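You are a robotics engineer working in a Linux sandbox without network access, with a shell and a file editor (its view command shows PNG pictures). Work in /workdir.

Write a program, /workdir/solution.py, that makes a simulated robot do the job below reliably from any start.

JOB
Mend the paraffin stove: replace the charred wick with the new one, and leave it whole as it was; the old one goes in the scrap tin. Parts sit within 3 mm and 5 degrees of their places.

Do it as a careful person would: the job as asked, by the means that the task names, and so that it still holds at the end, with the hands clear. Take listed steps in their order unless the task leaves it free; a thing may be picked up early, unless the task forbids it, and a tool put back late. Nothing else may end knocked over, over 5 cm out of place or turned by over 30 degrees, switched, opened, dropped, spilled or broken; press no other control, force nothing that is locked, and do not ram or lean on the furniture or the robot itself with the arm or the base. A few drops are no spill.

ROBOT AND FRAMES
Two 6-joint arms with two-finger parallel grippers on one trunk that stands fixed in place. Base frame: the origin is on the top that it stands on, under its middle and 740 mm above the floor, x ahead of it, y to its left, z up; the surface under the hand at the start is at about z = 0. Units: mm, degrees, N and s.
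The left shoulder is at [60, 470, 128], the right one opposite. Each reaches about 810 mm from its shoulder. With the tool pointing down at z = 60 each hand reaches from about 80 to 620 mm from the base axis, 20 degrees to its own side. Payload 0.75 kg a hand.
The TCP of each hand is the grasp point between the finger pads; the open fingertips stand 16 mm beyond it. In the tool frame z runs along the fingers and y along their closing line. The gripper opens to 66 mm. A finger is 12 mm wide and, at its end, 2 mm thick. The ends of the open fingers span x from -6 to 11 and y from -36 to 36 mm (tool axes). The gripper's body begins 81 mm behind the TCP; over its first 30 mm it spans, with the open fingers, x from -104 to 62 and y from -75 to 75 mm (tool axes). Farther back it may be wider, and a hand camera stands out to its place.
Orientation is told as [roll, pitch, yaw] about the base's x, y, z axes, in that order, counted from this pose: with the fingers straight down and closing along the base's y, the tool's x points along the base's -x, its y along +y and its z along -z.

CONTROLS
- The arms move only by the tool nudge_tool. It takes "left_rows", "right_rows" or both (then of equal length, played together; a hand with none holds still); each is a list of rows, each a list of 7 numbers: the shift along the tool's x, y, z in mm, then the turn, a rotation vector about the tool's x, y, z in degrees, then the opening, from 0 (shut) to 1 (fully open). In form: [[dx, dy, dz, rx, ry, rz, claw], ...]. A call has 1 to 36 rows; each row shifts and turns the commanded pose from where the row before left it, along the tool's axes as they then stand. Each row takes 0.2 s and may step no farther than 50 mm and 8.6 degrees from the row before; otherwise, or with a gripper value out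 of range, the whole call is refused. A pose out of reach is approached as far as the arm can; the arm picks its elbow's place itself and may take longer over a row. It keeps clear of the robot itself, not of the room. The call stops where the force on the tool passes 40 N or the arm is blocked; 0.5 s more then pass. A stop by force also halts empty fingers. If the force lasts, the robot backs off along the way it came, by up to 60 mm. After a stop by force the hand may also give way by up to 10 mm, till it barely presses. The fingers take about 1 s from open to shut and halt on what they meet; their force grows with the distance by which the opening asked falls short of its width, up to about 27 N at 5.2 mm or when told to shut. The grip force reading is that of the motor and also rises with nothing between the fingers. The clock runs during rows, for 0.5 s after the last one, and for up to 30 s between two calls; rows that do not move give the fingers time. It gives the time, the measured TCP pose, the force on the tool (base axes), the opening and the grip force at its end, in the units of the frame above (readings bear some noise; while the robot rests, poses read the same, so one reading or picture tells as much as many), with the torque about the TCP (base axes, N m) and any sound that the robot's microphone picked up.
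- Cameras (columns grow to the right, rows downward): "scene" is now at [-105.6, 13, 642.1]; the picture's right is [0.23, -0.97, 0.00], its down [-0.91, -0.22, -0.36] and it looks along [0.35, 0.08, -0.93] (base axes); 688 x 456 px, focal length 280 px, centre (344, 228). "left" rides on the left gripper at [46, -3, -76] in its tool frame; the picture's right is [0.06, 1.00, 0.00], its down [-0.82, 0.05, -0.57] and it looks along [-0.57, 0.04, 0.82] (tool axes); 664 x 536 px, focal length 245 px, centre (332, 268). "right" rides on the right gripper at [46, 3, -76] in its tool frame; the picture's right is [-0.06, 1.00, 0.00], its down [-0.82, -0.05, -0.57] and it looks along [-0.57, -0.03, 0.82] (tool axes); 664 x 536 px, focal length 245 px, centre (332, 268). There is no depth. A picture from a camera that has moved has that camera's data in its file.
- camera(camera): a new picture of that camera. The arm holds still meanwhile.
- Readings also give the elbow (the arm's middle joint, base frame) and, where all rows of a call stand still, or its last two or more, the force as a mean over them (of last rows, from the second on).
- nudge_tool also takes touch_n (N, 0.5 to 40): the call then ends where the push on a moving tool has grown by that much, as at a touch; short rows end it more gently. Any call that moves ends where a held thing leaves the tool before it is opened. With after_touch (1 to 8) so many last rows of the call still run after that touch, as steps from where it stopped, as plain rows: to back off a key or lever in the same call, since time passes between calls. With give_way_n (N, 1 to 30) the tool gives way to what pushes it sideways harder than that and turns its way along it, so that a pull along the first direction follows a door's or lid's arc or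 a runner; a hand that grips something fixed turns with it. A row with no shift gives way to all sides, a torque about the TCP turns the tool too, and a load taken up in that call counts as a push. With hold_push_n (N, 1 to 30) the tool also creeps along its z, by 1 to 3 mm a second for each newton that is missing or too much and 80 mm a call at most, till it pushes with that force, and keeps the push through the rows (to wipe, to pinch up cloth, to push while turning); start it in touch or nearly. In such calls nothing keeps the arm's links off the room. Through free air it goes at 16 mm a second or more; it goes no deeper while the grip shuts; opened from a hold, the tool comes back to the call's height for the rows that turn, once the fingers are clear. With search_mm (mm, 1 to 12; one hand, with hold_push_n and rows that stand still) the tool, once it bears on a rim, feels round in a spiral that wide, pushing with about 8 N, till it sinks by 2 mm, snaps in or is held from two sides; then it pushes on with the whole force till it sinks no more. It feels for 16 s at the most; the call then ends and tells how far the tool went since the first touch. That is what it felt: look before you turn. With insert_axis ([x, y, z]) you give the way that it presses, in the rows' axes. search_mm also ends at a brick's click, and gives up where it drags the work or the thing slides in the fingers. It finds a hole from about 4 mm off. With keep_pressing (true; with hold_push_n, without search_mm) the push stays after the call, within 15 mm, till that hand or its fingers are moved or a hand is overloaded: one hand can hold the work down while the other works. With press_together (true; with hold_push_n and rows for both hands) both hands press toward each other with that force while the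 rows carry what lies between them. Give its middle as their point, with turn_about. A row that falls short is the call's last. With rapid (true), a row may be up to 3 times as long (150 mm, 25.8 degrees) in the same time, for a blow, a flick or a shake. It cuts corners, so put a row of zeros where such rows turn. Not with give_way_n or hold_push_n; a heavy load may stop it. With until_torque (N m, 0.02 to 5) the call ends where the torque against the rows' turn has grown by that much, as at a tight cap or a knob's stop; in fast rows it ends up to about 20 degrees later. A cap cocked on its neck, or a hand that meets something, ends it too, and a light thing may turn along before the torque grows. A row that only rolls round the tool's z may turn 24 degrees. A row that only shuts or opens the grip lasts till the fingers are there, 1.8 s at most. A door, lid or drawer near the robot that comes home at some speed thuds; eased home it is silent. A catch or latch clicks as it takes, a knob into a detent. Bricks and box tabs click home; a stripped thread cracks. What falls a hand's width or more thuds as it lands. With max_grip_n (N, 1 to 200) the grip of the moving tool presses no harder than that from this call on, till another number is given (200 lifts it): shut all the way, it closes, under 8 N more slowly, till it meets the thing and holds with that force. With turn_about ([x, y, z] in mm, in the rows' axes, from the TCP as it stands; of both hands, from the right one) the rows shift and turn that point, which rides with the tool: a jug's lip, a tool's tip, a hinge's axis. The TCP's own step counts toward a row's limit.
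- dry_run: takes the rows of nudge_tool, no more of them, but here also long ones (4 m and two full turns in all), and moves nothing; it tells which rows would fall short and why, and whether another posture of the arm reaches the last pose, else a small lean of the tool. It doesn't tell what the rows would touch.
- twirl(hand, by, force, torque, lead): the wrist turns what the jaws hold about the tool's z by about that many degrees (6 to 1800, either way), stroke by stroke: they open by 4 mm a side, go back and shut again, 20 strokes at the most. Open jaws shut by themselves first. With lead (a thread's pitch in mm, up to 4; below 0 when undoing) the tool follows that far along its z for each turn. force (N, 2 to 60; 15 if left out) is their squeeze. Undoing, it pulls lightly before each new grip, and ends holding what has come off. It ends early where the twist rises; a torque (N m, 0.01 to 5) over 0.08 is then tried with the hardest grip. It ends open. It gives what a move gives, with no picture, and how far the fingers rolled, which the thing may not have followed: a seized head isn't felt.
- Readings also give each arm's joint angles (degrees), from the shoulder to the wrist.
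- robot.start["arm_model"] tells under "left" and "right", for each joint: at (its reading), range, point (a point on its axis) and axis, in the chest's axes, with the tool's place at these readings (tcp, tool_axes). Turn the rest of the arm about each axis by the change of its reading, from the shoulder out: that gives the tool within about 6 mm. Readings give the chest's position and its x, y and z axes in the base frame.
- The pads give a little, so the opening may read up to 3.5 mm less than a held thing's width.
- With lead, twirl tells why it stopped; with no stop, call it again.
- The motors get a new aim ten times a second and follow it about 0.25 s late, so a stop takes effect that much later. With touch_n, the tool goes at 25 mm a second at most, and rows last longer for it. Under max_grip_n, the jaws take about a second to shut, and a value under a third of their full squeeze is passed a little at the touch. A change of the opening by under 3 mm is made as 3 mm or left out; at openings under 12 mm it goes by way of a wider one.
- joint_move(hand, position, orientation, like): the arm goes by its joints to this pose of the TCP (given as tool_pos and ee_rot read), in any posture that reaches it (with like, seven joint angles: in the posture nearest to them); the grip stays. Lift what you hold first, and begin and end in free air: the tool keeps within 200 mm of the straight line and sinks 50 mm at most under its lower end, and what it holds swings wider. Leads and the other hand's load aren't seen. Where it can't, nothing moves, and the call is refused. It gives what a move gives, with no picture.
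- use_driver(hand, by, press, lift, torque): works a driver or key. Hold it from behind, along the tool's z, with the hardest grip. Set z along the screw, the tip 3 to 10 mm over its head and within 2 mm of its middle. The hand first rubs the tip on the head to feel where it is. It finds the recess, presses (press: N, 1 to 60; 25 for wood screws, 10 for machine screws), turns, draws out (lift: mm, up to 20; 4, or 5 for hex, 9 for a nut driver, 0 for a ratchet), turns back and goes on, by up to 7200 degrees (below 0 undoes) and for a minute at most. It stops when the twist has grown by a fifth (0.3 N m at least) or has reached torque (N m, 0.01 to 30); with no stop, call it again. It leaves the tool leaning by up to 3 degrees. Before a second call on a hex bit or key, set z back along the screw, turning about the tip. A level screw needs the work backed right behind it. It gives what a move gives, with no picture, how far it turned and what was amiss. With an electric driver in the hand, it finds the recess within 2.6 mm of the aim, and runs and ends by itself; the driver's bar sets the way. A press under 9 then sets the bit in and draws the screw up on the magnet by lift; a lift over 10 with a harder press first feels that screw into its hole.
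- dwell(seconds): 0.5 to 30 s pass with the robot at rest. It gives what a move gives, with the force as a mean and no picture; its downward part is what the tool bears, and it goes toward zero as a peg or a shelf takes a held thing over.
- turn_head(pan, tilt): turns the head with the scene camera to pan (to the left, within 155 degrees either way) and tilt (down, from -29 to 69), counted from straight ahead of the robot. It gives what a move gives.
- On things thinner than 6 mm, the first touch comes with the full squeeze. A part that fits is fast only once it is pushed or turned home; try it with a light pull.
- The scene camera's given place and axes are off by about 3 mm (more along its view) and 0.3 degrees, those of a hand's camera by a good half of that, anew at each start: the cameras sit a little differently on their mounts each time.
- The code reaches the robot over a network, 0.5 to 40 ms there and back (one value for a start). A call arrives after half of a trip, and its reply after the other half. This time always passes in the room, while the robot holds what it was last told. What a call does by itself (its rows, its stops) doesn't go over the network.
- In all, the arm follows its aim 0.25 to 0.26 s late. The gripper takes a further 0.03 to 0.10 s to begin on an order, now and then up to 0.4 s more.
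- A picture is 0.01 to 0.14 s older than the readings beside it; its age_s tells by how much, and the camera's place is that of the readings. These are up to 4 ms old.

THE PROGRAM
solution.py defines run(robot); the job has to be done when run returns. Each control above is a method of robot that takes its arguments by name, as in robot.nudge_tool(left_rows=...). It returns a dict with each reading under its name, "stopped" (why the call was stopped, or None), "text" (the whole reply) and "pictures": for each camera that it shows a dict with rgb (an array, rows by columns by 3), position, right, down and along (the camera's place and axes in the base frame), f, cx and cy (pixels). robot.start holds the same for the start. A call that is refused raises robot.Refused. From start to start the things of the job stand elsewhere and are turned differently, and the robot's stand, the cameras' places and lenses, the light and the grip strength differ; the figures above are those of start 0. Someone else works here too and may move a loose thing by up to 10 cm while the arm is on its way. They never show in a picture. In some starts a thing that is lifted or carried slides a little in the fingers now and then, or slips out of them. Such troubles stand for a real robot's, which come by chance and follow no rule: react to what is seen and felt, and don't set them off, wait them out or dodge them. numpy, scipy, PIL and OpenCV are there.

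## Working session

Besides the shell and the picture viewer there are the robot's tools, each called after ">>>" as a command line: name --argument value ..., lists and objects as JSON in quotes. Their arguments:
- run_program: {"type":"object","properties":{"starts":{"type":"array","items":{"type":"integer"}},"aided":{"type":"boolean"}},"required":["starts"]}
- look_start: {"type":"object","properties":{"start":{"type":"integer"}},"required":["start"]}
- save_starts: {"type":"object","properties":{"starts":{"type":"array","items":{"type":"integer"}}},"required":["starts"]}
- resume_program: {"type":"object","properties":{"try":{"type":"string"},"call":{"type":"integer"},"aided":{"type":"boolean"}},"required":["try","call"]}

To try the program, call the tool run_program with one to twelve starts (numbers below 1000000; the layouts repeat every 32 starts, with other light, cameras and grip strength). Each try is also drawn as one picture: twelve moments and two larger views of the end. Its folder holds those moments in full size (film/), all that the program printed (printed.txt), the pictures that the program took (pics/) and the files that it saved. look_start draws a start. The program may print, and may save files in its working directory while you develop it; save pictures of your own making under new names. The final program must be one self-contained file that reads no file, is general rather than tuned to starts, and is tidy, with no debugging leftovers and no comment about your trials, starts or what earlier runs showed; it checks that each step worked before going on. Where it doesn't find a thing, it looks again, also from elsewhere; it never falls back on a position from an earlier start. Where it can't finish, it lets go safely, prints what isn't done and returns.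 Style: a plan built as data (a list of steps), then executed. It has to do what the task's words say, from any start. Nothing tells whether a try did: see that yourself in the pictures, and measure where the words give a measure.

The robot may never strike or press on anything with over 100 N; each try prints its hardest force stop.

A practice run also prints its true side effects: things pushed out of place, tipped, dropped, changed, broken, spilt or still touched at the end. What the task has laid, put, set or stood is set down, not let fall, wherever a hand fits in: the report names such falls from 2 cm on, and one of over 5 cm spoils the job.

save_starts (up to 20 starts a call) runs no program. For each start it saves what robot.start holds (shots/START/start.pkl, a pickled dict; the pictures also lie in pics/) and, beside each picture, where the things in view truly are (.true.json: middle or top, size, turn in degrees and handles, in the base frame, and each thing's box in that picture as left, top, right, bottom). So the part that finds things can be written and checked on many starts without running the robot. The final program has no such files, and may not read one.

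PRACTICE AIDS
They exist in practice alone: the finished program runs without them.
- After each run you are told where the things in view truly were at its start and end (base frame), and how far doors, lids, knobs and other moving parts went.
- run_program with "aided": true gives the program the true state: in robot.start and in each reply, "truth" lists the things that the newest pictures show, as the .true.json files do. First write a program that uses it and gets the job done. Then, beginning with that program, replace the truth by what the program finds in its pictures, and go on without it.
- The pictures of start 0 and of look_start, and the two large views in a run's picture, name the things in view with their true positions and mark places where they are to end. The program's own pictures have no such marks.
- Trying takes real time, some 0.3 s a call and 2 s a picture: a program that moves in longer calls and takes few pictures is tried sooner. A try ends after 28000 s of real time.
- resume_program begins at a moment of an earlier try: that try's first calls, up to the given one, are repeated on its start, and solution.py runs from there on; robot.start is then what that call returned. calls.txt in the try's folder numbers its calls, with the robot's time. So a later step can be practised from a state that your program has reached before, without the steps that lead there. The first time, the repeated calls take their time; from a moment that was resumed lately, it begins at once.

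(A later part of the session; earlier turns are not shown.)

```bash
cd /workdir; grep -v '^        m' runs/011_start1/printed.txt | cut -c1-190 | tail -n +211
```

```text
   518-523 r settle  pad [170.2  47.  195.5] lag [0. 0. 0.] F [-2. -8. -4.] gap 33.8 load [170.4  48.  133.4] tilt [-0.2 -1.1] yaw 0
   523-524 r sight_load  pad [170.   47.2 195.3] lag [0. 0. 0.] F [-2. -8. -4.] gap 33.8 load [170.1  48.1 133.2] tilt [-0.2 -1.1] yaw 0
   518-524 r line_up True pad [170.   47.2 195.3] lag [0. 0. 0.] F [-2. -8. -4.] gap 33.8 load [170.1  48.1 133.2] tilt [-0.2 -1.1] yaw 0
   524-529 r creep True pad [170.3  47.9 182.9] lag [ 0.8 -0.8  0.5] F [-0.  1.  4.] gap 33.8 load [170.2  47.6 120.8] tilt [0.1 0.1] yaw 0
   529-531 r slide False pad [170.4  49.6 178.1] lag [0.8 0.8 7.8] F [ 1.  3. 13.] gap 33.8 load [170.6  50.  116.1] tilt [-0.1 -0.6] yaw 0
   531-532 r sight_load  pad [170.5  49.6 178.1] lag [0.8 0.8 7.8] F [ 1.  3. 13.] gap 33.8 load [170.5  48.9 116.2] tilt [0.  0.3] yaw 0
   524-532 r push_home True pad [170.5  49.6 178.1] lag [0.8 0.8 7.8] F [ 1.  3. 13.] gap 33.8 load [170.5  48.9 116.2] tilt [0.  0.3] yaw 0
   532-533 r relax  pad [170.6  49.5 178.2] lag [ 0.1 -0.1  0.1] F [0. 0. 1.] gap 33.8 load [170.4  48.9 116.3] tilt [0.1 0.3] yaw 0
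   533-534 r set_gap  pad [170.7  49.5 178.2] lag [ 0.2 -0.1  0.1] F [-1.  0. -1.] gap 53.8
   534-539 r slide True pad [170.5  50.7 218. ] lag [-0.   1.1  3.1] F [ 1.  3. -5.] gap 53.8
   539-540 r inspect  pad [170.8  50.6 218. ] lag [-0.   1.1  3.1] F [ 1.  3. -5.] gap 53.8
inner flame tube: at the stove
== 540 outer flame tube->stove right cost 1.1 lean 30 az -18 -3 from [ 220. -157.    0.] goal [170.   47.8 102. ] yaw -0
   540-541 r travel  pad [ 219.7 -156.5  126. ] lag [-0.3  0.5  4.9] F [3. 8. 1.] gap 65.9
   542-548 r settle  pad [ 218.3 -158.2  101.3] lag [0. 0. 0.] F [-1.  1.  3.] gap 65.9
   549-553 r creep True pad [ 219.7 -158.1   68.4] lag [1.1 1.9 2.8] F [-2. -5.  2.] gap 65.9
   554-555 r set_gap  pad [ 219.6 -158.2   68.4] lag [ 0.2 -0.  -0.2] F [-2. -6. -0.] gap 56.9
   555-556 r sight_load  pad [ 219.6 -158.1   68.4] lag [ 0.2 -0.  -0.2] F [-2. -6. -0.] gap 56.9 load [ 219.7 -158.2    0.3] tilt [0.2 0.3] yaw -30
   556-557 r travel  pad [170.5  49.1 280.3] lag [ 0.6  1.8 -3.8] F [ -2. -12.  -6.] gap 56.9 load [170.9  48.9 212.3] tilt [-0.2  0.5] yaw -0
   557-558 r sight_load  pad [172.6  49.  280.6] lag [ 0.6  1.8 -3.8] F [ -2. -12.  -6.] gap 56.9 load [173.3  49.1 212.5] tilt [-0.4  0.4] yaw -0
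   558-560 r settle  pad [168.8  47.1 272.9] lag [0. 0. 0.] F [ 2. 13.  4.] gap 56.9 load [169.   47.7 204.8] tilt [-0.1 -0. ] yaw -0
   561-562 r sight_load  pad [167.9  46.6 217.3] lag [-0.1 -0.6 -1. ] F [ 2. 15.  4.] gap 56.9 load [168.1  47.3 149.1] tilt [-0.  -0.1] yaw -0
   562-564 r settle  pad [169.6  46.  202.2] lag [0. 0. 0.] F [ 0.  2. -5.] gap 56.9 load [169.9  47.6 134.1] tilt [-0.1 -0.9] yaw -0
   564-565 r sight_load  pad [169.3  45.6 201.4] lag [0. 0. 0.] F [ 0.  2. -5.] gap 56.9 load [169.7  47.4 133.3] tilt [-0.2 -1.1] yaw -0
   562-565 r line_up True pad [169.3  45.6 201.4] lag [0. 0. 0.] F [ 0.  2. -5.] gap 56.9 load [169.7  47.4 133.3] tilt [-0.2 -1.1] yaw -0
   565-569 r creep True pad [169.6  47.8 192.3] lag [-0.3  0.9  2.6] F [0. 0. 3.] gap 56.9 load [169.7  48.6 124.2] tilt [ 0.  -0.2] yaw 0
   569-573 r slide False pad [169.8  48.2 169.4] lag [0.  1.2 7.1] F [ 1.  3. 10.] gap 56.9 load [170.1  49.5 101.2] tilt [-0.1 -0.6] yaw 0
   573-574 r sight_load  pad [169.8  49.2 169.9] lag [0.  1.2 7.1] F [ 1.  3. 10.] gap 56.9 load [170.1  50.2 101.8] tilt [-0.1 -0.4] yaw 0
   565-574 r push_home True pad [169.8  49.2 169.9] lag [0.  1.2 7.1] F [ 1.  3. 10.] gap 56.9 load [170.1  50.2 101.8] tilt [-0.1 -0.4] yaw 0
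   574-575 r relax  pad [169.9  49.6 170. ] lag [0.1 0.4 0.1] F [ 1.  1. -0.] gap 56.9 load [170.2  50.8 101.9] tilt [-0.1 -0.5] yaw 0
   575-576 r set_gap  pad [168.8  50.  169.8] lag [-1.   0.7 -0.1] F [-0.  1. -2.] gap 66.1
   576-582 r slide True pad [170.4  50.5 219.2] lag [0.6 1.2 3.9] F [ 0.  2. -6.] gap 66.1
   582-583 r inspect  pad [170.8  50.1 218.7] lag [0.6 1.2 3.9] F [ 0.  2. -6.] gap 66.1
== 583 outer flame tube->stove right cost 0.2 lean 30 az -3 -3 from [170.  50. 102.] goal [170.   47.8 102. ] yaw -0
   583-584 r travel  pad [167.8  49.7 227.6] lag [-2.  -0.3  4.7] F [ -2. -12.  -4.] gap 66.1
   585-587 r settle  pad [170.4  49.3 202.8] lag [0. 0. 0.] F [ 3. 14.  2.] gap 66.1
   588-593 r creep True pad [169.1  48.9 167.5] lag [ 0.7 -0.7  1.4] F [1. 1. 4.] gap 66.1
   598-599 r set_gap  pad [170.7  50.3 171.7] lag [0.7 0.1 0.9] F [ 1.  0. -0.] gap 56.9
   599-613 r slide True pad [170.4  50.4 280.2] lag [0.4 0.2 2.3] F [ -2. -12.  -8.] gap 56.9 load [170.   50.5 210.2] tilt [-0.3 -0.4] yaw 1
   613-614 r sight_load  pad [170.5  50.6 280. ] lag [0.4 0.2 2.3] F [ -2. -12.  -8.] gap 56.9 load [170.8  50.6 210.8] tilt [-0.3 -0.3] yaw 1
   614-615 r travel  pad [170.2  48.5 286.6] lag [0.1 0.3 1.4] F [ -2. -13.  -8.] gap 56.9 load [170.2  48.3 217.5] tilt [-0.1 -0.1] yaw 0
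   615-616 r sight_load  pad [170.6  48.5 286.9] lag [0.1 0.3 1.4] F [ -2. -13.  -8.] gap 56.9 load [170.5  48.3 217.7] tilt [-0.1 -0.2] yaw 0
   616-618 r settle  pad [170.8  48.3 275. ] lag [0. 0. 0.] F [ 3. 16.  6.] gap 56.9 load [171.1  47.8 205.8] tilt [-0.3  0.1] yaw -0
   619-620 r sight_load  pad [169.1  46.7 220.3] lag [-0.2 -0.1  0.7] F [ 3. 15.  2.] gap 56.9 load [168.8  46.4 151.1] tilt [ 0.1 -0.1] yaw -0
   620-625 r settle  pad [169.9  47.3 203.8] lag [0. 0. 0.] F [ 2.  5. -5.] gap 56.9 load [170.   48.1 134.6] tilt [-0.1 -1. ] yaw -0
   625-626 r sight_load  pad [169.8  47.  203.6] lag [0. 0. 0.] F [ 2.  5. -5.] gap 56.9 load [169.9  47.9 134.4] tilt [-0.2 -1.1] yaw -0
   620-626 r line_up True pad [169.8  47.  203.6] lag [0. 0. 0.] F [ 2.  5. -5.] gap 56.9 load [169.9  47.9 134.4] tilt [-0.2 -1.1] yaw -0
   626-630 r creep True pad [169.4  47.  193.3] lag [-0.9 -0.7  0.9] F [-0. -0.  2.] gap 56.9 load [169.4  46.6 124.1] tilt [-0. -0.] yaw -0
   630-634 r slide False pad [170.7  48.8 171.1] lag [0.4 1.  6.7] F [0. 2. 9.] gap 56.9 load [171.   49.4 101.9] tilt [-0.3 -0.8] yaw -1
   634-635 r sight_load  pad [170.9  50.6 171. ] lag [0.4 1.  6.7] F [0. 2. 9.] gap 56.9 load [171.   50.4 101.9] tilt [-0.1 -0.2] yaw -1
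   626-635 r push_home True pad [170.9  50.6 171. ] lag [0.4 1.  6.7] F [0. 2. 9.] gap 56.9 load [171.   50.4 101.9] tilt [-0.1 -0.2] yaw -1
   635-636 r relax  pad [170.8  50.7 171. ] lag [-0.2  0.1 -0. ] F [2. 9. 4.] gap 56.9 load [170.9  50.6 101.9] tilt [-0.2 -0.3] yaw -1
   636-637 r set_gap  pad [171.1  51.2 171.2] lag [0.1 0.6 0.2] F [ 2. 11.  2.] gap 66.1
   637-643 r slide True pad [171.3  51.3 216.8] lag [0.3 0.7 2.9] F [ 0.  2. -6.] gap 66.1
   643-644 r inspect  pad [171.6  51.  216. ] lag [0.3 0.7 2.9] F [ 0.  2. -6.] gap 66.1
== 644 outer flame tube->stove right cost 0.2 lean 30 az -4 -3 from [172.  50. 102.] goal [170.   47.8 102. ] yaw -0
   644-645 r travel  pad [169.7  49.  226.2] lag [-1.9 -0.4  3.2] F [ -2. -11.  -6.] gap 66.1
   646-650 r settle  pad [171.5  48.5 202.3] lag [0. 0. 0.] F [1. 1. 4.] gap 66.1
   651-654 r creep True pad [171.1  49.6 169.5] lag [-0.8 -1.  -3.6] F [ 0. -4. -0.] gap 66.1
   656-657 r set_gap  pad [172.4  48.9 168. ] lag [ 0.4 -0.2 -0.1] F [1. 2. 4.] gap 56.9
   657-671 r slide True pad [174.2  50.7 276.9] lag [ 2.2  1.7 -0.9] F [ -3. -13.  -9.] gap 56.9 load [173.4  51.6 210.7] tilt [-0.  -0.4] yaw -1
   671-672 r sight_load  pad [174.5  50.9 276.5] lag [ 2.2  1.7 -0.9] F [ -3. -13.  -9.] gap 56.9 load [174.2  51.1 211.2] tilt [ 0.2 -0.3] yaw -1
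   672-673 r travel  pad [171.5  48.9 279.2] lag [ 1.5  1.  -2.2] F [ 0.  1. -6.] gap 56.9 load [171.1  48.4 213.9] tilt [0.2 0.3] yaw 0
   673-674 r sight_load  pad [171.6  48.5 279. ] lag [ 1.5  1.  -2.2] F [ 0.  1. -6.] gap 56.9 load [171.4  47.9 213.8] tilt [0.2 0.4] yaw 0
   674-676 r settle  pad [170.1  47.4 272.3] lag [0. 0. 0.] F [ -2. -10.  -7.] gap 56.9 load [170.1  47.5 207. ] tilt [-0.  -0.3] yaw 0
   677-678 r sight_load  pad [170.8  44.9 216.8] lag [ 1.7 -2.5  1.3] F [ 3. 12.  3.] gap 56.9 load [170.9  44.5 151.5] tilt [-0.1  0.2] yaw -0
   678-684 r settle  pad [169.9  46.3 199.1] lag [0. 0. 0.] F [1. 2. 2.] gap 56.9 load [170.2  47.3 133.9] tilt [-0.3 -1.1] yaw -0
   684-685 r sight_load  pad [169.5  46.  199.5] lag [0. 0. 0.] F [1. 2. 2.] gap 56.9 load [170.1  47.3 134.3] tilt [-0.5 -1.3] yaw -0
   678-685 r line_up True pad [169.5  46.  199.5] lag [0. 0. 0.] F [1. 2. 2.] gap 56.9 load [170.1  47.3 134.3] tilt [-0.5 -1.3] yaw -0
   685-689 r creep True pad [169.   46.3 186.9] lag [-1.7 -0.8 -1. ] F [-0.  2.  3.] gap 56.9 load [169.   45.8 121.6] tilt [-0.1  0.2] yaw -0
   689-693 r slide False pad [170.6  49.  167.5] lag [-0.2  1.7  7.9] F [ 0.  4. 13.] gap 56.9 load [171.   50.  102.2] tilt [-0.4 -1. ] yaw -0
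   693-694 r sight_load  pad [171.5  50.3 167.1] lag [-0.2  1.7  7.9] F [ 0.  4. 13.] gap 56.9 load [171.6  50.4 101.9] tilt [-0.1 -0.3] yaw -0
   685-694 r push_home True pad [171.5  50.3 167.1] lag [-0.2  1.7  7.9] F [ 0.  4. 13.] gap 56.9 load [171.6  50.4 101.9] tilt [-0.1 -0.3] yaw -0
   694-695 r relax  pad [171.1  50.1 167.8] lag [-0.4 -0.2  0.7] F [-0. -4. -2.] gap 56.9 load [171.   50.  102.6] tilt [ 0.  -0.1] yaw -0
   695-696 r set_gap  pad [171.7  51.3 168.9] lag [0.2 0.9 1.8] F [1. 2. 0.] gap 66.1
   696-703 r slide True pad [171.   51.9 219.6] lag [-0.4  1.5  2. ] F [ 1.  2. -6.] gap 66.1
   703-704 r inspect  pad [171.5  51.8 219.1] lag [-0.4  1.5  2. ] F [ 1.  2. -6.] gap 66.1
== 704 outer flame tube->stove right cost 0.2 lean 30 az -3 -3 from [171.  50. 102.] goal [170.   47.8 102. ] yaw -0
   704-705 r travel  pad [170.7  50.1 224. ] lag [-0.1  0.4  1. ] F [ 1.  2. -5.] gap 66.1
   706-709 r settle  pad [170.3  49.6 201.4] lag [0. 0. 0.] F [0. 2. 3.] gap 66.1
   710-715 r creep True pad [170.7  48.5 165. ] lag [-0.2 -1.1 -3.3] F [-1. -1.  1.] gap 66.1
   718-719 r set_gap  pad [171.2  48.8 168.8] lag [-0.1 -0.8 -0.4] F [ 2. 12.  0.] gap 56.9
   719-732 r slide True pad [169.6  50.  276.9] lag [-1.6  0.4  3.7] F [ -3. -13.  -8.] gap 56.9 load [169.5  51.7 210. ] tilt [-0.3 -0.7] yaw 1
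   732-733 r sight_load  pad [169.8  50.  276.9] lag [-1.6  0.4  3.7] F [ -3. -13.  -8.] gap 56.9 load [170.4  51.4 210.1] tilt [-0.3 -0.7] yaw 1
   733-734 r travel  pad [169.9  47.3 283.7] lag [ 0.1 -0.   0.8] F [ -2. -12.  -8.] gap 56.9 load [170.2  48.2 216.9] tilt [-0.1 -0.3] yaw -0
   734-735 r sight_load  pad [170.  47. 284.] lag [ 0.1 -0.   0.8] F [ -2. -12.  -8.] gap 56.9 load [170.3  48.  217.1] tilt [-0.1 -0.3] yaw -0
   735-737 r settle  pad [170.4  47.2 270.1] lag [0. 0. 0.] F [ 2. 10.  3.] gap 56.9 load [170.4  47.4 203.2] tilt [0.1 0.3] yaw 0
   738-739 r sight_load  pad [169.7  45.3 217.8] lag [ 0.1 -0.5  0.5] F [ 4. 15.  3.] gap 56.9 load [169.8  45.9 151. ] tilt [ 0.1 -0.1] yaw -0
   739-742 r settle  pad [170.   46.4 200. ] lag [0. 0. 0.] F [1. 0. 2.] gap 56.9 load [170.2  48.1 133.1] tilt [-0.1 -1.1] yaw -0
   742-743 r sight_load  pad [169.3  46.1 200.1] lag [0. 0. 0.] F [1. 0. 2.] gap 56.9 load [169.7  47.9 133.2] tilt [-0.2 -1.1] yaw -0
   739-743 r line_up True pad [169.3  46.1 200.1] lag [0. 0. 0.] F [1. 0. 2.] gap 56.9 load [169.7  47.9 133.2] tilt [-0.2 -1.1] yaw -0
   743-746 r creep True pad [170.1  45.1 187.9] lag [ 0.1 -0.9 -3.4] F [0. 3. 4.] gap 56.9 load [170.2  45.3 121. ] tilt [0.  0.2] yaw -0
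   746-750 r slide False pad [170.7  47.8 169.2] lag [0.7 1.6 6.4] F [ 0.  3. 14.] gap 56.9 load [171.   49.3 102.3] tilt [-0.1 -0.9] yaw -0
   750-751 r sight_load  pad [171.4  49.7 168.7] lag [0.7 1.6 6.4] F [ 0.  3. 14.] gap 56.9 load [171.5  50.5 101.9] tilt [ 0.  -0.2] yaw -0
   743-751 r push_home True pad [171.4  49.7 168.7] lag [0.7 1.6 6.4] F [ 0.  3. 14.] gap 56.9 load [171.5  50.5 101.9] tilt [ 0.  -0.2] yaw -0
   751-752 r relax  pad [171.2  49.7 169.2] lag [-0.2 -0.   0.4] F [-2. -8. -5.] gap 56.9 load [171.6  50.4 102.3] tilt [-0.1 -0.1] yaw -0
   752-753 r set_gap  pad [170.2  50.4 169.2] lag [-1.1  0.7  0.5] F [-0. -1. -0.] gap 66.1
   753-759 r slide True pad [170.7  51.6 216.9] lag [-0.6  1.9  0.2] F [ 0.  1. -5.] gap 66.1
   759-760 r inspect  pad [171.2  51.4 216.2] lag [-0.6  1.9  0.2] F [ 0.  1. -5.] gap 66.1
== 760 outer flame tube->stove right cost 0.2 lean 30 az -3 -3 from [171.  50. 102.] goal [170.   47.8 102. ] yaw -0
   760-761 r travel  pad [171.1  49.4 223.9] lag [-0.1 -0.4  1. ] F [ 0.  3. -6.] gap 66.1
   762-765 r settle  pad [171.9  50.4 203.6] lag [0. 0. 0.] F [1. 0. 3.] gap 66.1
   766-771 r creep True pad [170.9  49.  167.7] lag [ 0.1 -0.8 -1. ] F [1. 1. 4.] gap 66.1
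   774-775 r set_gap  pad [170.5  49.  168.1] lag [-0.1 -0.3 -0.6] F [ 1. 10.  2.] gap 56.9
   775-789 r slide True pad [172.5  49.  276.4] lag [ 1.9 -0.3  0.5] F [ -3. -14.  -8.] gap 56.9 load [173.3  50.4 209.9] tilt [-0.1 -0.6] yaw -1
   789-790 r sight_load  pad [172.7  49.1 276.2] lag [ 1.9 -0.3  0.5] F [ -3. -14.  -8.] gap 56.9 load [173.3  50.5 210.6] tilt [-0.2 -0.5] yaw -1
   790-791 r travel  pad [170.8  47.7 281.1] lag [ 1.1  0.7 -0.6] F [ -2. -13.  -8.] gap 56.9 load [171.1  48.7 215.5] tilt [-0.  -0.1] yaw 0
   791-792 r sight_load  pad [171.3  47.1 281.1] lag [ 1.1  0.7 -0.6] F [ -2. -13.  -8.] gap 56.9 load [171.6  48.1 215.4] tilt [-0.  -0.1] yaw 0
   792-794 r settle  pad [169.2  45.9 273.4] lag [0. 0. 0.] F [ 1.  5. -3.] gap 56.9 load [169.6  46.9 207.7] tilt [-0.1 -0.1] yaw 0
   795-796 r sight_load  pad [168.7  44.8 218.7] lag [-0.4 -1.2  2.3] F [ 2. 16.  3.] gap 56.9 load [168.7  46.  153.1] tilt [ 0.2 -0.4] yaw -0
   796-803 r settle  pad [170.2  45.2 198.1] lag [ 0.7 -0.7 -1. ] F [-1. -4. -2.] gap 56.9 load [170.7  46.9 132.5] tilt [-0.2 -0.8] yaw -0
   803-804 r sight_load  pad [169.6  44.8 198. ] lag [ 0.7 -0.7 -1. ] F [-1. -4. -2.] gap 56.9 load [170.3  46.6 132.3] tilt [-0.4 -0.9] yaw -0
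   807-808 r sight_load  pad [169.7  45.4 198.9] lag [0. 0. 0.] F [-1. -2.  3.] gap 56.9 load [170.3  47.3 133.3] tilt [-0.3 -0.9] yaw -0
   796-808 r line_up True pad [169.7  45.4 198.9] lag [0. 0. 0.] F [-1. -2.  3.] gap 56.9 load [170.3  47.3 133.3] tilt [-0.3 -0.9] yaw -0
   808-811 r creep True pad [170.6  44.3 188.9] lag [ 0.9 -1.4 -1.2] F [1. 3. 4.] gap 56.9 load [170.9  44.9 123.2] tilt [-0.   0.1] yaw -1
   811-815 r slide False pad [171.1  46.5 167.7] lag [1.4 0.8 6. ] F [ 1.  3. 12.] gap 56.9 load [171.6  48.2 102.1] tilt [-0.2 -0.7] yaw -1
   815-816 r sight_load  pad [171.8  48.3 167.5] lag [1.4 0.8 6. ] F [ 1.  3. 12.] gap 56.9 load [172.3  49.6 101.9] tilt [-0.2 -0.4] yaw -1
   808-816 r push_home True pad [171.8  48.3 167.5] lag [1.4 0.8 6. ] F [ 1.  3. 12.] gap 56.9 load [172.3  49.6 101.9] tilt [-0.2 -0.4] yaw -1
   816-817 r relax  pad [171.8  48.4 167.5] lag [-0.1  0.   0. ] F [ 1.  4. -1.] gap 56.9 load [172.4  49.7 101.9] tilt [-0.3 -0.4] yaw -1
   817-818 r set_gap  pad [171.8  48.4 167.5] lag [-0.1  0.   0. ] F [-0.  4. -1.] gap 66.1
   818-824 r slide True pad [170.   49.2 215.3] lag [-1.8  0.8  0.8] F [ 0.  3. -6.] gap 66.1
   824-825 r inspect  pad [170.5  49.5 214.9] lag [-1.8  0.8  0.8] F [ 0.  3. -6.] gap 66.1
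== 825 outer flame tube->stove right cost 0.2 lean 30 az -4 -3 from [172.  50. 102.] goal [170.   47.8 102. ] yaw -0
< truncated lines 124-134 >
...64 r settle  pad [169.7  47.3 203.9] lag [0. 0. 0.] F [ 2. 12.  1.] gap 56.9 load [170.1  48.  133.7] tilt [-0.3 -0.7] yaw 0
   864-865 r sight_load  pad [169.5  47.  203.1] lag [0. 0. 0.] F [ 2. 12.  1.] gap 56.9 load [170.1  47.8 133. ] tilt [-0.5 -0.9] yaw 0
   859-865 r line_up True pad [169.5  47.  203.1] lag [0. 0. 0.] F [ 2. 12.  1.] gap 56.9 load [170.1  47.8 133. ] tilt [-0.5 -0.9] yaw 0
   865-868 r creep True pad [168.5  47.2 192.1] lag [-1.4 -0.1 -2.2] F [1. 3. 4.] gap 56.9 load [168.6  46.6 121.9] tilt [-0.1  0.2] yaw 0
   868-873 r slide False pad [169.1  49.2 171.8] lag [-0.8  1.7  8.8] F [ 1.  3. 15.] gap 56.9 load [169.5  50.  101.7] tilt [-0.3 -0.8] yaw 0
   873-874 r sight_load  pad [168.7  49.5 171.9] lag [-0.8  1.7  8.8] F [ 1.  3. 15.] gap 56.9 load [168.8  49.8 101.8] tilt [-0.1 -0.4] yaw 0
   865-874 r push_home True pad [168.7  49.5 171.9] lag [-0.8  1.7  8.8] F [ 1.  3. 15.] gap 56.9 load [168.8  49.8 101.8] tilt [-0.1 -0.4] yaw 0
   874-875 r relax  pad [168.4  48.9 172.1] lag [-0.2 -0.6  0.2] F [-1. -5. -2.] gap 56.9 load [168.5  49.2 102. ] tilt [-0.  -0.4] yaw 0
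   875-876 r set_gap  pad [168.9  49.  173.2] lag [ 0.2 -0.5  1.3] F [-0. -3. -1.] gap 66.1
   876-882 r slide True pad [168.5  51.3 216.1] lag [-0.2  1.8  0.3] F [ 0.  2. -6.] gap 66.1
   882-883 r inspect  pad [169.1  51.4 216. ] lag [-0.2  1.8  0.3] F [ 0.  2. -6.] gap 66.1
outer flame tube: at the stove
== 883 flame spreader->stove right cost 1.4 lean 25 az 6 -3 from [331. -97.   0.] goal [170.   47.8 187. ] yaw -0
   883-884 r travel  pad [329.3 -99.2  68.8] lag [-1.5 -2.5  0.8] F [-0.  1.  4.] gap 31.0
   885-888 r settle  pad [330.8 -96.3  48.5] lag [0. 0. 0.] F [ 0.  1. -6.] gap 31.0
   889-893 r creep True pad [330.5 -96.4  24.7] lag [0.8 0.2 1.3] F [-2. -5.  3.] gap 31.0
   894-895 r set_gap  pad [329.9 -95.2  24.9] lag [-0.5  1.2 -0.1] F [-5. -8.  2.] gap 12.6
   895-896 r sight_load  pad [329.9 -95.2  24.9] lag [-0.5  1.2 -0.1] F [-5. -8.  2.] gap 12.6 load [329.8 -95.4   0. ] tilt [0.1 0.1] yaw -15
   896-897 r travel  pad [167.9  48.1 238. ] lag [-2.   0.2 -3. ] F [ -2. -11.  -4.] gap 12.6 load [167.9  47.7 213.1] tilt [0.  0.5] yaw -0
   897-898 r sight_load  pad [170.4  47.  238.5] lag [-2.   0.2 -3. ] F [ -2. -11.  -4.] gap 12.6 load [170.1  47.  213.6] tilt [ 0.6 -0.1] yaw -0
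   898-901 r settle  pad [169.9  47.1 225.5] lag [0. 0. 0.] F [ 3. 15.  3.] gap 12.6 load [169.9  47.5 200.7] tilt [-0.1 -1. ] yaw -0
   901-902 r sight_load  pad [169.1  47.5 225.4] lag [0. 0. 0.] F [ 3. 15.  3.] gap 12.6 load [169.2  47.8 200.5] tilt [-0.1 -0.9] yaw -0
   906-907 r sight_load  pad [169.9  47.2 226.2] lag [0. 0. 0.] F [-1. -7. -4.] gap 12.6 load [170.   47.5 201.4] tilt [-0.1 -1. ] yaw -0
   898-907 r line_up True pad [169.9  47.2 226.2] lag [0. 0. 0.] F [-1. -7. -4.] gap 12.6 load [170.   47.5 201.4] tilt [-0.1 -1. ] yaw -0
   907-911 r creep True pad [169.   49.3 217.1] lag [-1.4 -0.   2.7] F [ 0. -0.  2.] gap 12.6 load [169.1  49.1 192.3] tilt [-0.  0.] yaw -0
   911-913 r slide False pad [168.8  48.8 211.7] lag [-1.6 -0.6  9.1] F [ 2. 10.  7.] gap 12.6 load [168.9  49.  186.8] tilt [-0.2 -0.8] yaw -0
   913-914 r sight_load  pad [168.7  49.2 212. ] lag [-1.6 -0.6  9.1] F [ 2. 10.  7.] gap 12.6 load [168.8  49.3 187.2] tilt [-0.1 -0.5] yaw -0
   907-914 r push_home True pad [168.7  49.2 212. ] lag [-1.6 -0.6  9.1] F [ 2. 10.  7.] gap 12.6 load [168.8  49.3 187.2] tilt [-0.1 -0.5] yaw -0
   914-915 r relax  pad [169.   49.2 212. ] lag [ 0.2 -0.   0. ] F [1. 4. 0.] gap 12.6 load [169.1  49.2 187.2] tilt [-0.2 -0.5] yaw -0
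   915-916 r set_gap  pad [169.1  49.2 212. ] lag [ 0.3 -0.   0. ] F [ 0.  5. -0.] gap 31.7
   916-919 r slide True pad [170.1  50.4 236.4] lag [1.3 1.1 5.7] F [ -3. -12.  -6.] gap 31.7
   919-920 r inspect  pad [170.3  50.1 236.3] lag [1.3 1.1 5.7] F [ -3. -12.  -6.] gap 31.7
flame spreader: at the stove
   920-921 r travel  pad [ 250.5 -422.   344.4] lag [-0.8 -2.5  4.9] F [ 2.  1. -5.] gap 31.7
== 921 drum->stove left cost 0.3 lean 35 az 2 5 from [351. 662.   0.] goal [170.   47.8  72. ] yaw -0
   921-922 l travel  pad [374.3 630.9 205.6] lag [-0.6 -3.2 -1.5] F [-6. -4. -3.] gap 43.0
   923-924 l settle  pad [374.7 635.3 188.6] lag [0. 0. 0.] F [7. 3. 3.] gap 43.0
   925-928 l creep True pad [375.6 633.7 161.8] lag [ 0.9  0.8 -2.6] F [-0. -1.  2.] gap 43.0
   929-930 l set_gap  pad [374.6 633.6 161.4] lag [-0.5 -0.2 -0.7] F [1. 0. 6.] gap 23.8
   930-931 l sight_load  pad [374.6 633.6 161.4] lag [-0.5 -0.2 -0.7] F [1. 0. 6.] gap 23.8 load [350.8 662.1   0.4] tilt [-0.1  0. ] yaw 105
   931-932 r travel  pad [140.1 -83.9 190.9] lag [-1.7  0.3  0.2] F [-1. -8. -0.] gap 31.7
   933-935 l travel  pad [137.   29.3 393.8] lag [ 1.1 -2.9 -7. ] F [  2. -13.  10.] gap 23.6 load [168.   48.6 232.7] tilt [ 1.  -1.2] yaw 0
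drum: the other hand doesn't see it
   937-938 l relax  pad [139.   29.5 391.9] lag [ 2.   0.4 -2.2] F [ -2.  11. -14.] gap 23.2 load [171.   48.4 230.9] tilt [ 0.7 -1.1] yaw 0
   939-940 l slide True pad [139.4  27.5 394.5] lag [ 2.4 -1.6 -2.5] F [ -3.  10. -13.] gap 23.2 load [171.4  46.4 233.6] tilt [ 0.7 -1.1] yaw 0
   940-941 r relax  pad [136.5 -82.8 192. ] lag [-0.8  0.1  0.2] F [ 2.  4. -0.] gap 31.7
   942-943 r set_gap  pad [136.2 -82.7 192. ] lag [-1.   0.2  0.2] F [0. 6. 0.] gap 42.7
   943-944 l travel  pad [249.3 419.4 341.7] lag [-1.8 -0.3  2.3] F [ 3. -1.  6.] gap 23.0 load [226.8 465.6 184.7] tilt [ 9.1 -3.2] yaw 60
   944-945 r travel  pad [ 250.3 -419.   340.9] lag [-0.7  0.7  1.4] F [-2.  1. -7.] gap 42.7
== 946 drum->stove left cost 0.2 lean 35 az 5 5 from [170.  47. 233.] goal [170.   47.8  72. ] yaw -0
   946-947 r travel  pad [140.2 -84.4 191.5] lag [-1.7 -0.1  0.9] F [-0. -6. -1.] gap 42.7
   948-949 l travel  pad [136.   31.  394.2] lag [ 0.1 -1.1 -6.7] F [ -1.  10. -14.] gap 23.0 load [169.3  48.5 233.3] tilt [ 0.3 -0.6] yaw 0
   949-951 l sight_load  pad [138.9  29.2 396.4] lag [ 0.1 -1.1 -6.7] F [ -1.  10. -14.] gap 23.0 load [182.6  14.6 236.5] tilt [-3.   9.8] yaw -2
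   951-953 l settle  pad [134.3  32.8 389.3] lag [0. 0. 0.] F [  2. -13.   8.] gap 23.0 load [168.9  48.2 227.2] tilt [ 0.1 -0.5] yaw -1
   954-956 l sight_load  pad [132.9  36.2 264.3] lag [-0.5  2.3 -2.1] F [  3. -12.   4.] gap 23.0 load [167.8  54.8 102.6] tilt [-0.  -1.6] yaw -0
   956-958 l settle  pad [135.   36.9 251.6] lag [0. 0. 0.] F [  2. -12.   2.] gap 23.0 load [170.3  47.9  89.3] tilt [-0.2  1.2] yaw 0
   958-960 l sight_load  pad [134.6  37.  251.6] lag [0. 0. 0.] F [  2. -12.   2.] gap 23.0 load [170.   48.3  89.4] tilt [-0.2  1.1] yaw 0
   956-960 l line_up True pad [134.6  37.  251.6] lag [0. 0. 0.] F [  2. -12.   2.] gap 23.0 load [170.   48.3  89.4] tilt [-0.2  1.1] yaw 0
   960-961 l creep False pad [134.3  35.9 253.7] lag [-0.5  0.6  5.1] F [-2.  9. -8.] gap 23.0 load [169.8  46.3  91.4] tilt [-0.2  1.4] yaw 0
   960-961 l push_home False pad [134.3  35.9 253.7] lag [-0.5  0.6  5.1] F [-2.  9. -8.] gap 23.0 load [169.8  46.3  91.4] tilt [-0.2  1.4] yaw 0
   961-962 l relax  pad [134.5  34.5 254.1] lag [ 0.2 -1.4  0.4] F [  1. -10.   1.] gap 23.0 load [169.9  44.1  91.8] tilt [-0.2  1.6] yaw -0
   962-964 l sight_load  pad [134.5  34.4 254.1] lag [ 0.2 -1.4  0.4] F [  1. -10.   1.] gap 23.0 load [170.2  44.   91.8] tilt [-0.3  1.6] yaw -0
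   964-965 l settle  pad [134.4  36.8 250.2] lag [0. 0. 0.] F [  3. -12.   3.] gap 23.0 load [169.9  47.9  88. ] tilt [-0.2  1.1] yaw -0
   965-967 l sight_load  pad [134.2  36.9 250.1] lag [0. 0. 0.] F [  3. -12.   3.] gap 23.0 load [169.8  48.1  87.9] tilt [-0.3  1.1] yaw -0
   964-967 l line_up True pad [134.2  36.9 250.1] lag [0. 0. 0.] F [  3. -12.   3.] gap 23.0 load [169.8  48.1  87.9] tilt [-0.3  1.1] yaw -0
   967-969 l creep False pad [135.2  35.3 248.9] lag [1.2 0.9 5. ] F [-1.  8. -5.] gap 23.0 load [170.7  46.6  86.7] tilt [-0.3  1.1] yaw 0
   967-969 l push_home False pad [135.2  35.3 248.9] lag [1.2 0.9 5. ] F [-1.  8. -5.] gap 23.0 load [170.7  46.6  86.7] tilt [-0.3  1.1] yaw 0
   969-970 l relax  pad [135.3  34.5 249.3] lag [ 0.1 -0.8  0.3] F [  1. -10.   2.] gap 23.0 load [171.   45.2  87.1] tilt [-0.4  1.3] yaw 0
   970-972 l slide True pad [135.4  34.1 254.7] lag [ 0.2 -1.1 -0.7] F [-0.  4. -9.] gap 23.0 load [171.3  44.3  92.5] tilt [-0.4  1.4] yaw 0
   972-974 l sight_load  pad [135.4  33.9 254.7] lag [ 0.2 -1.1 -0.7] F [-0.  4. -9.] gap 23.0 load [171.1  44.3  92.5] tilt [-0.4  1.4] yaw 0
   974-980 l settle  pad [135.9  34.7 249.5] lag [ 0.9 -0.2 -1.7] F [ 1. -5. -2.] gap 23.0 load [170.7  48.2  87.3] tilt [-0.1  0.3] yaw 0
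   980-982 l sight_load  pad [135.6  34.5 249.3] lag [ 0.9 -0.2 -1.7] F [ 1. -5. -2.] gap 23.0 load [170.6  48.   87.1] tilt [-0.1  0.3] yaw 0
   985-987 l sight_load  pad [134.9  35.3 252.1] lag [0. 0. 0.] F [  2. -13.   2.] gap 23.0 load [170.4  47.6  90. ] tilt [-0.3  0.7] yaw 0
   974-987 l line_up True pad [134.9  35.3 252.1] lag [0. 0. 0.] F [  2. -13.   2.] gap 23.0 load [170.4  47.6  90. ] tilt [-0.3  0.7] yaw 0
   987-989 l creep False pad [134.7  33.8 251.6] lag [-1.5  0.6  5.7] F [-2.  9. -6.] gap 23.0 load [170.4  46.3  89.5] tilt [-0.3  0.6] yaw 0
   987-989 l push_home False pad [134.7  33.8 251.6] lag [-1.5  0.6  5.7] F [-2.  9. -6.] gap 23.0 load [170.4  46.3  89.5] tilt [-0.3  0.6] yaw 0
   989-990 l relax  pad [134.8  33.8 251.6] lag [ 0.1  0.  -0. ] F [ 1. -1. -5.] gap 23.0 load [170.3  46.2  89.5] tilt [-0.3  0.6] yaw 0
   990-991 l slide True pad [134.5  32.5 259.1] lag [-0.2 -1.1  5. ] F [ 0.  0. -5.] gap 23.0 load [170.9  43.9  97.1] tilt [-0.6  1.1] yaw 0
   991-993 l sight_load  pad [133.6  31.5 259.4] lag [-0.2 -1.1  5. ] F [ 0.  0. -5.] gap 23.0 load [169.9  42.8  97.4] tilt [-0.6  1.1] yaw 0
   993-998 l settle  pad [135.3  37.1 252. ] lag [0. 0. 0.] F [ 1. -2. -0.] gap 23.0 load [170.   47.7  89.6] tilt [0.  1.3] yaw -0
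   998-1000 l sight_load  pad [135.8  37.5 252. ] lag [0. 0. 0.] F [ 1. -2. -0.] gap 23.0 load [170.8  48.   89.6] tilt [-0.1  1.3] yaw -0
   1003-1005 l sight_load  pad [135.   37.6 250.5] lag [0. 0. 0.] F [ 0. -2.  2.] gap 23.0 load [170.5  48.   88.3] tilt [-0.2  1.2] yaw -0
   993-1005 l line_up True pad [135.   37.6 250.5] lag [0. 0. 0.] F [ 0. -2.  2.] gap 23.0 load [170.5  48.   88.3] tilt [-0.2  1.2] yaw -0
   1005-1007 l creep True pad [133.6  35.8 243. ] lag [-1.3 -0.7 -1.3] F [ 0. -0.  3.] gap 23.0 load [168.4  49.   80.8] tilt [0.1 0.2] yaw -1
   1007-1010 l slide False pad [134.5  33.6 234.4] lag [-0.4 -2.7  7.3] F [ 1. -4. 13.] gap 23.0 load [170.3  43.3  72.1] tilt [-0.3  1.4] yaw -1
   1010-1012 l sight_load  pad [134.3  34.2 234.6] lag [-0.4 -2.7  7.3] F [ 1. -4. 13.] gap 23.0 load [169.   48.3  72.5] tilt [0.1 0. ] yaw -0
   1005-1012 l push_home True pad [134.3  34.2 234.6] lag [-0.4 -2.7  7.3] F [ 1. -4. 13.] gap 23.0 load [169.   48.3  72.5] tilt [0.1 0. ] yaw -0
   1012-1013 l relax  pad [134.2  34.1 234.6] lag [-0.1 -0.1  0. ] F [0. 1. 0.] gap 23.0 load [168.8  48.2  72.5] tilt [0.1 0. ] yaw -0
   1013-1014 l set_gap  pad [134.2  34.1 234.6] lag [-0.1 -0.1  0. ] F [ 0.  2. -4.] gap 43.0
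   1014-1018 l slide True pad [134.6  32.5 268.3] lag [ 0.3 -1.6  4.7] F [-1. 10. -7.] gap 43.0
   1018-1019 l inspect  pad [135.3  31.2 268.3] lag [ 0.3 -1.6  4.7] F [-1. 10. -7.] gap 43.0
drum: at the stove
   1019-1020 l travel  pad [252.5 421.3 343.4] lag [1.3 1.7 3.9] F [-3.  0. -7.] gap 43.0
== 1020 pan support->stove right cost 1.4 lean 30 az -1 -28 from [ 472. -158.   -0.] goal [170.   47.8 232. ] yaw -0
   1020-1021 r travel  pad [ 500.7 -206.7   66.9] lag [ 0.5  0.8 -2.1] F [-8. -5.  0.] gap 65.5
   1022-1026 r settle  pad [ 499.9 -205.2   49.4] lag [0. 0. 0.] F [ 1.  0. -7.] gap 65.5
   1027-1030 r creep False pad [ 500.3 -205.8   29.9] lag [1.5 1.5 4.9] F [-8. -5.  0.] gap 65.5
pan support: the fingers are held up on their way down
   1030-1031 l relax  pad [252.6 422.  344.1] lag [-0.3  1.   0.7] F [ 2. -1. -4.] gap 43.0
   1032-1033 l set_gap  pad [253.1 422.2 344.5] lag [0.1 1.2 1.1] F [ 1. -2. -2.] gap 66.1
   1033-1034 r relax  pad [ 500.2 -205.6   29.8] lag [-0.1  0.2 -0. ] F [ 6.  4. -1.] gap 65.5
   1035-1036 r set_gap  pad [ 500.2 -205.6   29.8] lag [-0.1  0.2 -0. ] F [ 7.  3. -1.] gap 65.5
   1036-1039 r slide True pad [ 500.7 -205.7   53.5] lag [0.3 0.1 1.2] F [ 1.  2. -8.] gap 65.5
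   1039-1040 r travel  pad [ 247.2 -421.4  346.8] lag [-4.1 -1.8  7.3] F [ 1.  2. -5.] gap 65.5
== 1041 pan support->stove right cost 1.3 lean 30 az -1 -28 from [ 471. -156.   -0.] goal [170.   47.8 232. ] yaw -0
   1041-1042 r travel  pad [ 501.7 -208.1   72.1] lag [ 1.6 -2.2  3.1] F [-8. -5.  1.] gap 65.5
   1043-1049 r settle  pad [ 502.  -205.    51.8] lag [0. 0. 0.] F [1. 1. 1.] gap 65.5
   1050-1053 r creep True pad [ 500.2 -207.9   26.3] lag [ 0.5 -1.2 -0.1] F [0. 1. 3.] gap 65.5
   1058-1059 r set_gap  pad [ 500.  -205.3   28.6] lag [-0.1  0.  -0.2] F [2. 0. 5.] gap 54.5
   1059-1060 r sight_load  pad [ 500.  -205.3   28.7] lag [-0.1  0.  -0.2] F [2. 0. 5.] gap 54.5 load [ 472.  -155.     0.5] tilt [-0.1  0. ] yaw -15
   1060-1061 r travel  pad [207.7   7.4 289.1] lag [-2.7  0.8 -3. ] F [ -2. -11.  -9.] gap 54.5 load [167.   47.6 260.2] tilt [-0.4  0.7] yaw 1
   1061-1062 r sight_load  pad [209.    7.  290.2] lag [-2.7  0.8 -3. ] F [ -2. -11.  -9.] gap 54.5 load [168.7  47.7 261.5] tilt [-0.9 -0.1] yaw 1
   1062-1068 r settle  pad [210.3   6.3 277.6] lag [0. 0. 0.] F [1. 4. 2.] gap 54.5 load [170.1  48.  250.2] tilt [-0. -1.] yaw -0
   1068-1069 r sight_load  pad [210.4   6.2 277.8] lag [0. 0. 0.] F [1. 4. 2.] gap 54.5 load [170.2  47.9 250.3] tilt [-0. -1.] yaw -0
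   1062-1069 r line_up True pad [210.4   6.2 277.8] lag [0. 0. 0.] F [1. 4. 2.] gap 54.5 load [170.2  47.9 250.3] tilt [-0. -1.] yaw -0
   1069-1073 r creep True pad [209.4   6.8 267.3] lag [-0.7 -0.   0.5] F [ 3. 16.  2.] gap 54.5 load [169.   47.7 239. ] tilt [0.1 0.4] yaw -0
   1073-1075 r slide False pad [210.    7.8 260.6] lag [-0.2  0.8  6.6] F [ 4. 14.  7.] gap 54.5 load [169.9  49.5 232.9] tilt [-0.1 -0.7] yaw -0
   1075-1076 r sight_load  pad [209.8   7.7 260.1] lag [-0.2  0.8  6.6] F [ 4. 14.  7.] gap 54.5 load [169.7  49.3 232.3] tilt [ 0.1 -0.5] yaw -0
   1069-1076 r push_home True pad [209.8   7.7 260.1] lag [-0.2  0.8  6.6] F [ 4. 14.  7.] gap 54.5 load [169.7  49.3 232.3] tilt [ 0.1 -0.5] yaw -0
   1076-1077 r relax  pad [209.8   8.2 260.1] lag [ 0.   0.4 -0. ] F [-1. -2. -6.] gap 54.5 load [169.5  49.6 232.3] tilt [-0.  -0.6] yaw -0
   1077-1078 r set_gap  pad [210.3   8.5 261. ] lag [0.5 0.7 0.9] F [ 0. -2. -5.] gap 65.5
   1078-1081 r slide True pad [209.    8.4 288.2] lag [-0.8  0.3  7.8] F [ -2. -11.  -8.] gap 65.5
   1081-1082 r inspect  pad [209.1   8.4 288.6] lag [-0.8  0.3  7.8] F [ -2. -11.  -8.] gap 65.5
pan support: at the stove
   1082-1083 r travel  pad [ 250.5 -421.3  342.8] lag [-0.7 -1.6  3.3] F [-3. -0. -7.] gap 65.5
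cpu 262.198184608
```

```bash
cd /workdir; grep -c . /tmp/o0; grep -E 'FAILED|Error|: |^calls|^==|^\[' /tmp/o0 | paste - - - | cut -c1-200 | head -50; grep 'drum    ->table' /tmp/o0; ps aux | grep t16 | head -3
```

```text
666
== start 0	[169 103][-1  3] [468 501][2 4] [ 117 -241][-4  3] [126 297][0 5]	calls 387 rows 1536 pics 110 42s
== start 1	[170  48][ 0 -2] [466 244][ 3 -2] [  28 -197][-1 -2] [157 241][ 1 -1]	calls 392 rows 1585 pics 109 26s
== start 2	[172  98][ 2 -2] [462 446][10  0] [  70 -158][0 0] [  4 253][2 2]	calls 388 rows 1604 pics 110 37s
== start 3	[169  -2][-1 -2] [500 211][-1 -2] [  74 -226][-7  0] [ 33 254][-2 -1]	calls 389 rows 1608 pics 110 52s
== start 4	[170 100][0 0] [455 385][ 4 -2] [ 155 -264][-6  1] [166 336][3 1]	drum: the right hand has no free way
FAILED the left hand has no free way	calls 353 rows 1418 pics 92 54s	== start 5
[169  98][-1 -2] [463 297][-1 -3] [  20 -279][-1  2] [ 98 263][-1 -2]	calls 387 rows 1680 pics 110 62s	== start 6
[175 105][5 5] [416 428][7 4] [  41 -242][ 4 10] [113 285][4 5]	calls 387 rows 1671 pics 110 75s	== start 7
[173   3][3 3] [462 327][7 4] [  83 -262][0 0] [206 210][6 7]	calls 387 rows 1512 pics 110 42s	== start 8
[173  48][ 3 -2] [463 364][ 6 -3] [  39 -260][-3 -2] [ 17 307][4 0]	calls 390 rows 1582 pics 110 40s	== start 9
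[171  45][ 1 -5] [464 349][ 5 -5] [  61 -252][ 1 -4] [208 187][ 3 -3]	calls 402 rows 1578 pics 110 41s	== start 10
[171  93][ 1 -7] [429 422][ 3 -5] [  75 -150][-1 -7] [ 40 284][ 1 -4]	calls 390 rows 1719 pics 110 61s	== start 11
[173  -1][ 3 -1] [477 335][ 9 -1] [ 104 -237][2 3] [121 145][4 0]	calls 391 rows 1571 pics 110 50s	== start 12
[168  99][-2 -1] [461 444][-4  0] [  57 -168][-3  1] [  7 216][-2 -2]	calls 387 rows 1606 pics 110 44s	== start 13
[173  -4][ 3 -4] [426 379][ 7 -3] [   8 -271][-1 -6] [ 42 150][ 4 -2]	calls 390 rows 1572 pics 110 48s	== start 14
[173  99][ 3 -1] [414 477][ 8 -1] [ 142 -277][0 2] [188 285][5 0]	calls 388 rows 1571 pics 110 45s	== start 15
[169 101][-1  1] [451 393][-1  0] [  78 -169][-5  3] [ 50 279][-1  0]	calls 387 rows 1603 pics 110 48s	== start 16
[169 103][-1  3] [387 465][2 7] [  56 -236][-1  2] [ 34 273][-1  6]	calls 390 rows 1636 pics 110 53s	== start 17
[167  -1][-3 -1] [480 196][ 2 -3] [  69 -278][-5 -1] [ 19 213][-2  3]	calls 390 rows 1578 pics 110 46s	== start 18
[172 104][2 4] [399 470][5 6] [ 118 -290][1 7] [ 11 296][2 5]	calls 388 rows 1597 pics 110 53s	== start 19
[171 104][1 4] [458 503][3 6] [  51 -236][ 1 10] [187 266][0 4]	calls 388 rows 1597 pics 110 57s	== start 20
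[170   1][0 1] [403 397][1 1] [ 108 -239][-4  0] [178 208][1 3]	calls 391 rows 1569 pics 110 45s	== start 21
[165 106][-5  6] [425 521][-1  8] [ 149 -173][-8  6] [ 26 267][-5  9]	calls 389 rows 1596 pics 110 50s	== start 22
[173 102][3 2] [481 346][5 2] [ 172 -218][2 2] [119 300][4 4]	calls 388 rows 1548 pics 110 41s	== start 23
[171 100][1 0] [461 312][4 0] [ 138 -276][-3  0] [ 89 304][1 3]	calls 390 rows 1580 pics 110 46s	== start 24
[170 103][0 3] [473 451][0 3] [  98 -237][-3  4] [ 92 255][0 4]	calls 387 rows 1591 pics 110 32s	== start 25
[173   0][3 0] [392 353][ 5 -1] [  85 -264][-2  4] [ 98 241][3 1]	calls 387 rows 1566 pics 110 39s	== start 26
[173   0][3 0] [423 302][3 1] [ 149 -232][2 3] [  8 172][3 1]	calls 392 rows 1563 pics 110 43s	== start 27
[171 102][1 2] [441 413][2 4] [ 144 -130][-1  3] [ 17 207][0 3]	calls 387 rows 1617 pics 110 42s	== start 28
[173  99][ 3 -1] [475 417][4 0] [  37 -217][ 1 -1] [139 258][3 0]	calls 388 rows 1678 pics 110 37s	== start 29
[171  50][1 0] [379 393][ 2 -2] [  55 -197][-4  6] [ 68 228][ 1 -1]	calls 389 rows 1622 pics 110 45s	== start 30
[171  99][ 1 -1] [415 461][ 4 -1] [  75 -221][-1 -3] [  4 314][2 2]	new wick: the left hand has no free way	new wick: the left hand has no free way
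new wick: the left hand has no free way	new wick: the left hand has no free way	new wick: the left hand has no free way
new wick: the left hand has no free way	FAILED the new wick doesn't get to the stove	calls 258 rows 941 pics 47 29s
== start 31	[172  50][2 0] [402 328][5 2] [ 137 -205][2 3] [108 263][3 0]	calls 389 rows 1579 pics 110 36s
   drum    ->table l cost 2.8 lean 35 az 4 6 goal [530. 170.] yaw 45 0.2s
   drum    ->table l cost 3.5 lean 35 az 5 2 goal [340. 660.] yaw 105 0.2s
   drum    ->table l cost 3.8 lean 35 az 4 -6 goal [540. 130.] yaw 30 0.2s
   drum    ->table l cost 1.6 lean 35 az -2 0 goal [280. 200.] yaw 30 0.3s
   drum    ->table l cost 3.8 lean 35 az -7 -7 goal [ 100. -110.] yaw -15 0.3s
   drum    ->table l cost 3.5 lean 35 az -7 2 goal [ 160. -130.] yaw 0 0.2s
   drum    ->table l cost 3.5 lean 35 az 7 1 goal [ 170. -120.] yaw -15 0.3s
   drum    ->table l cost 3.0 lean 35 az -3 1 goal [ 20. 160.] yaw -15 0.3s
   drum    ->table l cost 3.7 lean 35 az 4 0 goal [320. 660.] yaw 105 0.3s
   drum    ->table l cost 3.9 lean 35 az 5 3 goal [-10. 130.] yaw -30 0.3s
   drum    ->table l cost 4.3 lean 35 az 4 1 goal [ 240. -110.] yaw 0 0.2s
   drum    ->table l cost 2.1 lean 35 az -3 -1 goal [300. 190.] yaw 30 0.3s
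   drum    ->table l cost 3.8 lean 35 az 4 9 goal [540. 130.] yaw 45 0.3s
   drum    ->table l cost 3.2 lean 35 az -3 5 goal [220. 220.] yaw 30 0.3s
   drum    ->table l cost 2.8 lean 35 az 3 7 goal [520. 170.] yaw 45 0.3s
   drum    ->table l cost 4.3 lean 35 az 4 4 goal [-20. 120.] yaw -30 0.3s
   drum    ->table l cost 4.1 lean 35 az 4 36 goal [540. 150.] yaw 75 1.0s
   drum    ->table l cost 2.0 lean 35 az -2 1 goal [260. 210.] yaw 30 0.3s
   drum    ->table l cost 3.2 lean 35 az 3 7 goal [540. 150.] yaw 45 0.3s
   drum    ->table l cost 2.7 lean 35 az 4 5 goal [530. 180.] yaw 45 0.3s
   drum    ->table l cost 3.0 lean 35 az -2 2 goal [ 10. 150.] yaw -15 0.2s
   drum    ->table l cost 2.7 lean 35 az 4 7 goal [520. 170.] yaw 45 0.3s
   drum    ->table l cost 3.6 lean 35 az 3 -1 goal [310. 660.] yaw 105 0.3s
   drum    ->table l cost 3.0 lean 35 az 3 4 goal [370. 660.] yaw 105 0.3s
   drum    ->table l cost 3.8 lean 35 az 4 11 goal [530. 110.] yaw 45 0.1s
   drum    ->table l cost 3.8 lean 35 az 6 1 goal [  0. 130.] yaw -30 0.3s
   drum    ->table l cost 3.8 lean 35 az -3 -6 goal [200. 220.] yaw 15 0.2s
   drum    ->table l cost 4.8 lean 35 az 4 12 goal [540.  90.] yaw 45 0.2s
   drum    ->table l cost 3.9 lean 35 az -7 -1 goal [ 190. -130.] yaw 0 0.2s
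   drum    ->table l cost 4.2 lean 35 az -5 2 goal [ 330. -110.] yaw 15 0.2s
   drum    ->table l cost 3.7 lean 35 az 3 23 goal [530. 140.] yaw 60 0.3s
   drum    ->table l cost 4.3 lean 35 az 5 2 goal [  0. 150.] yaw -30 0.3s
agent     3331  0.0  0.0   4320  2668 ?        S    05:42   0:00 grep t16
```

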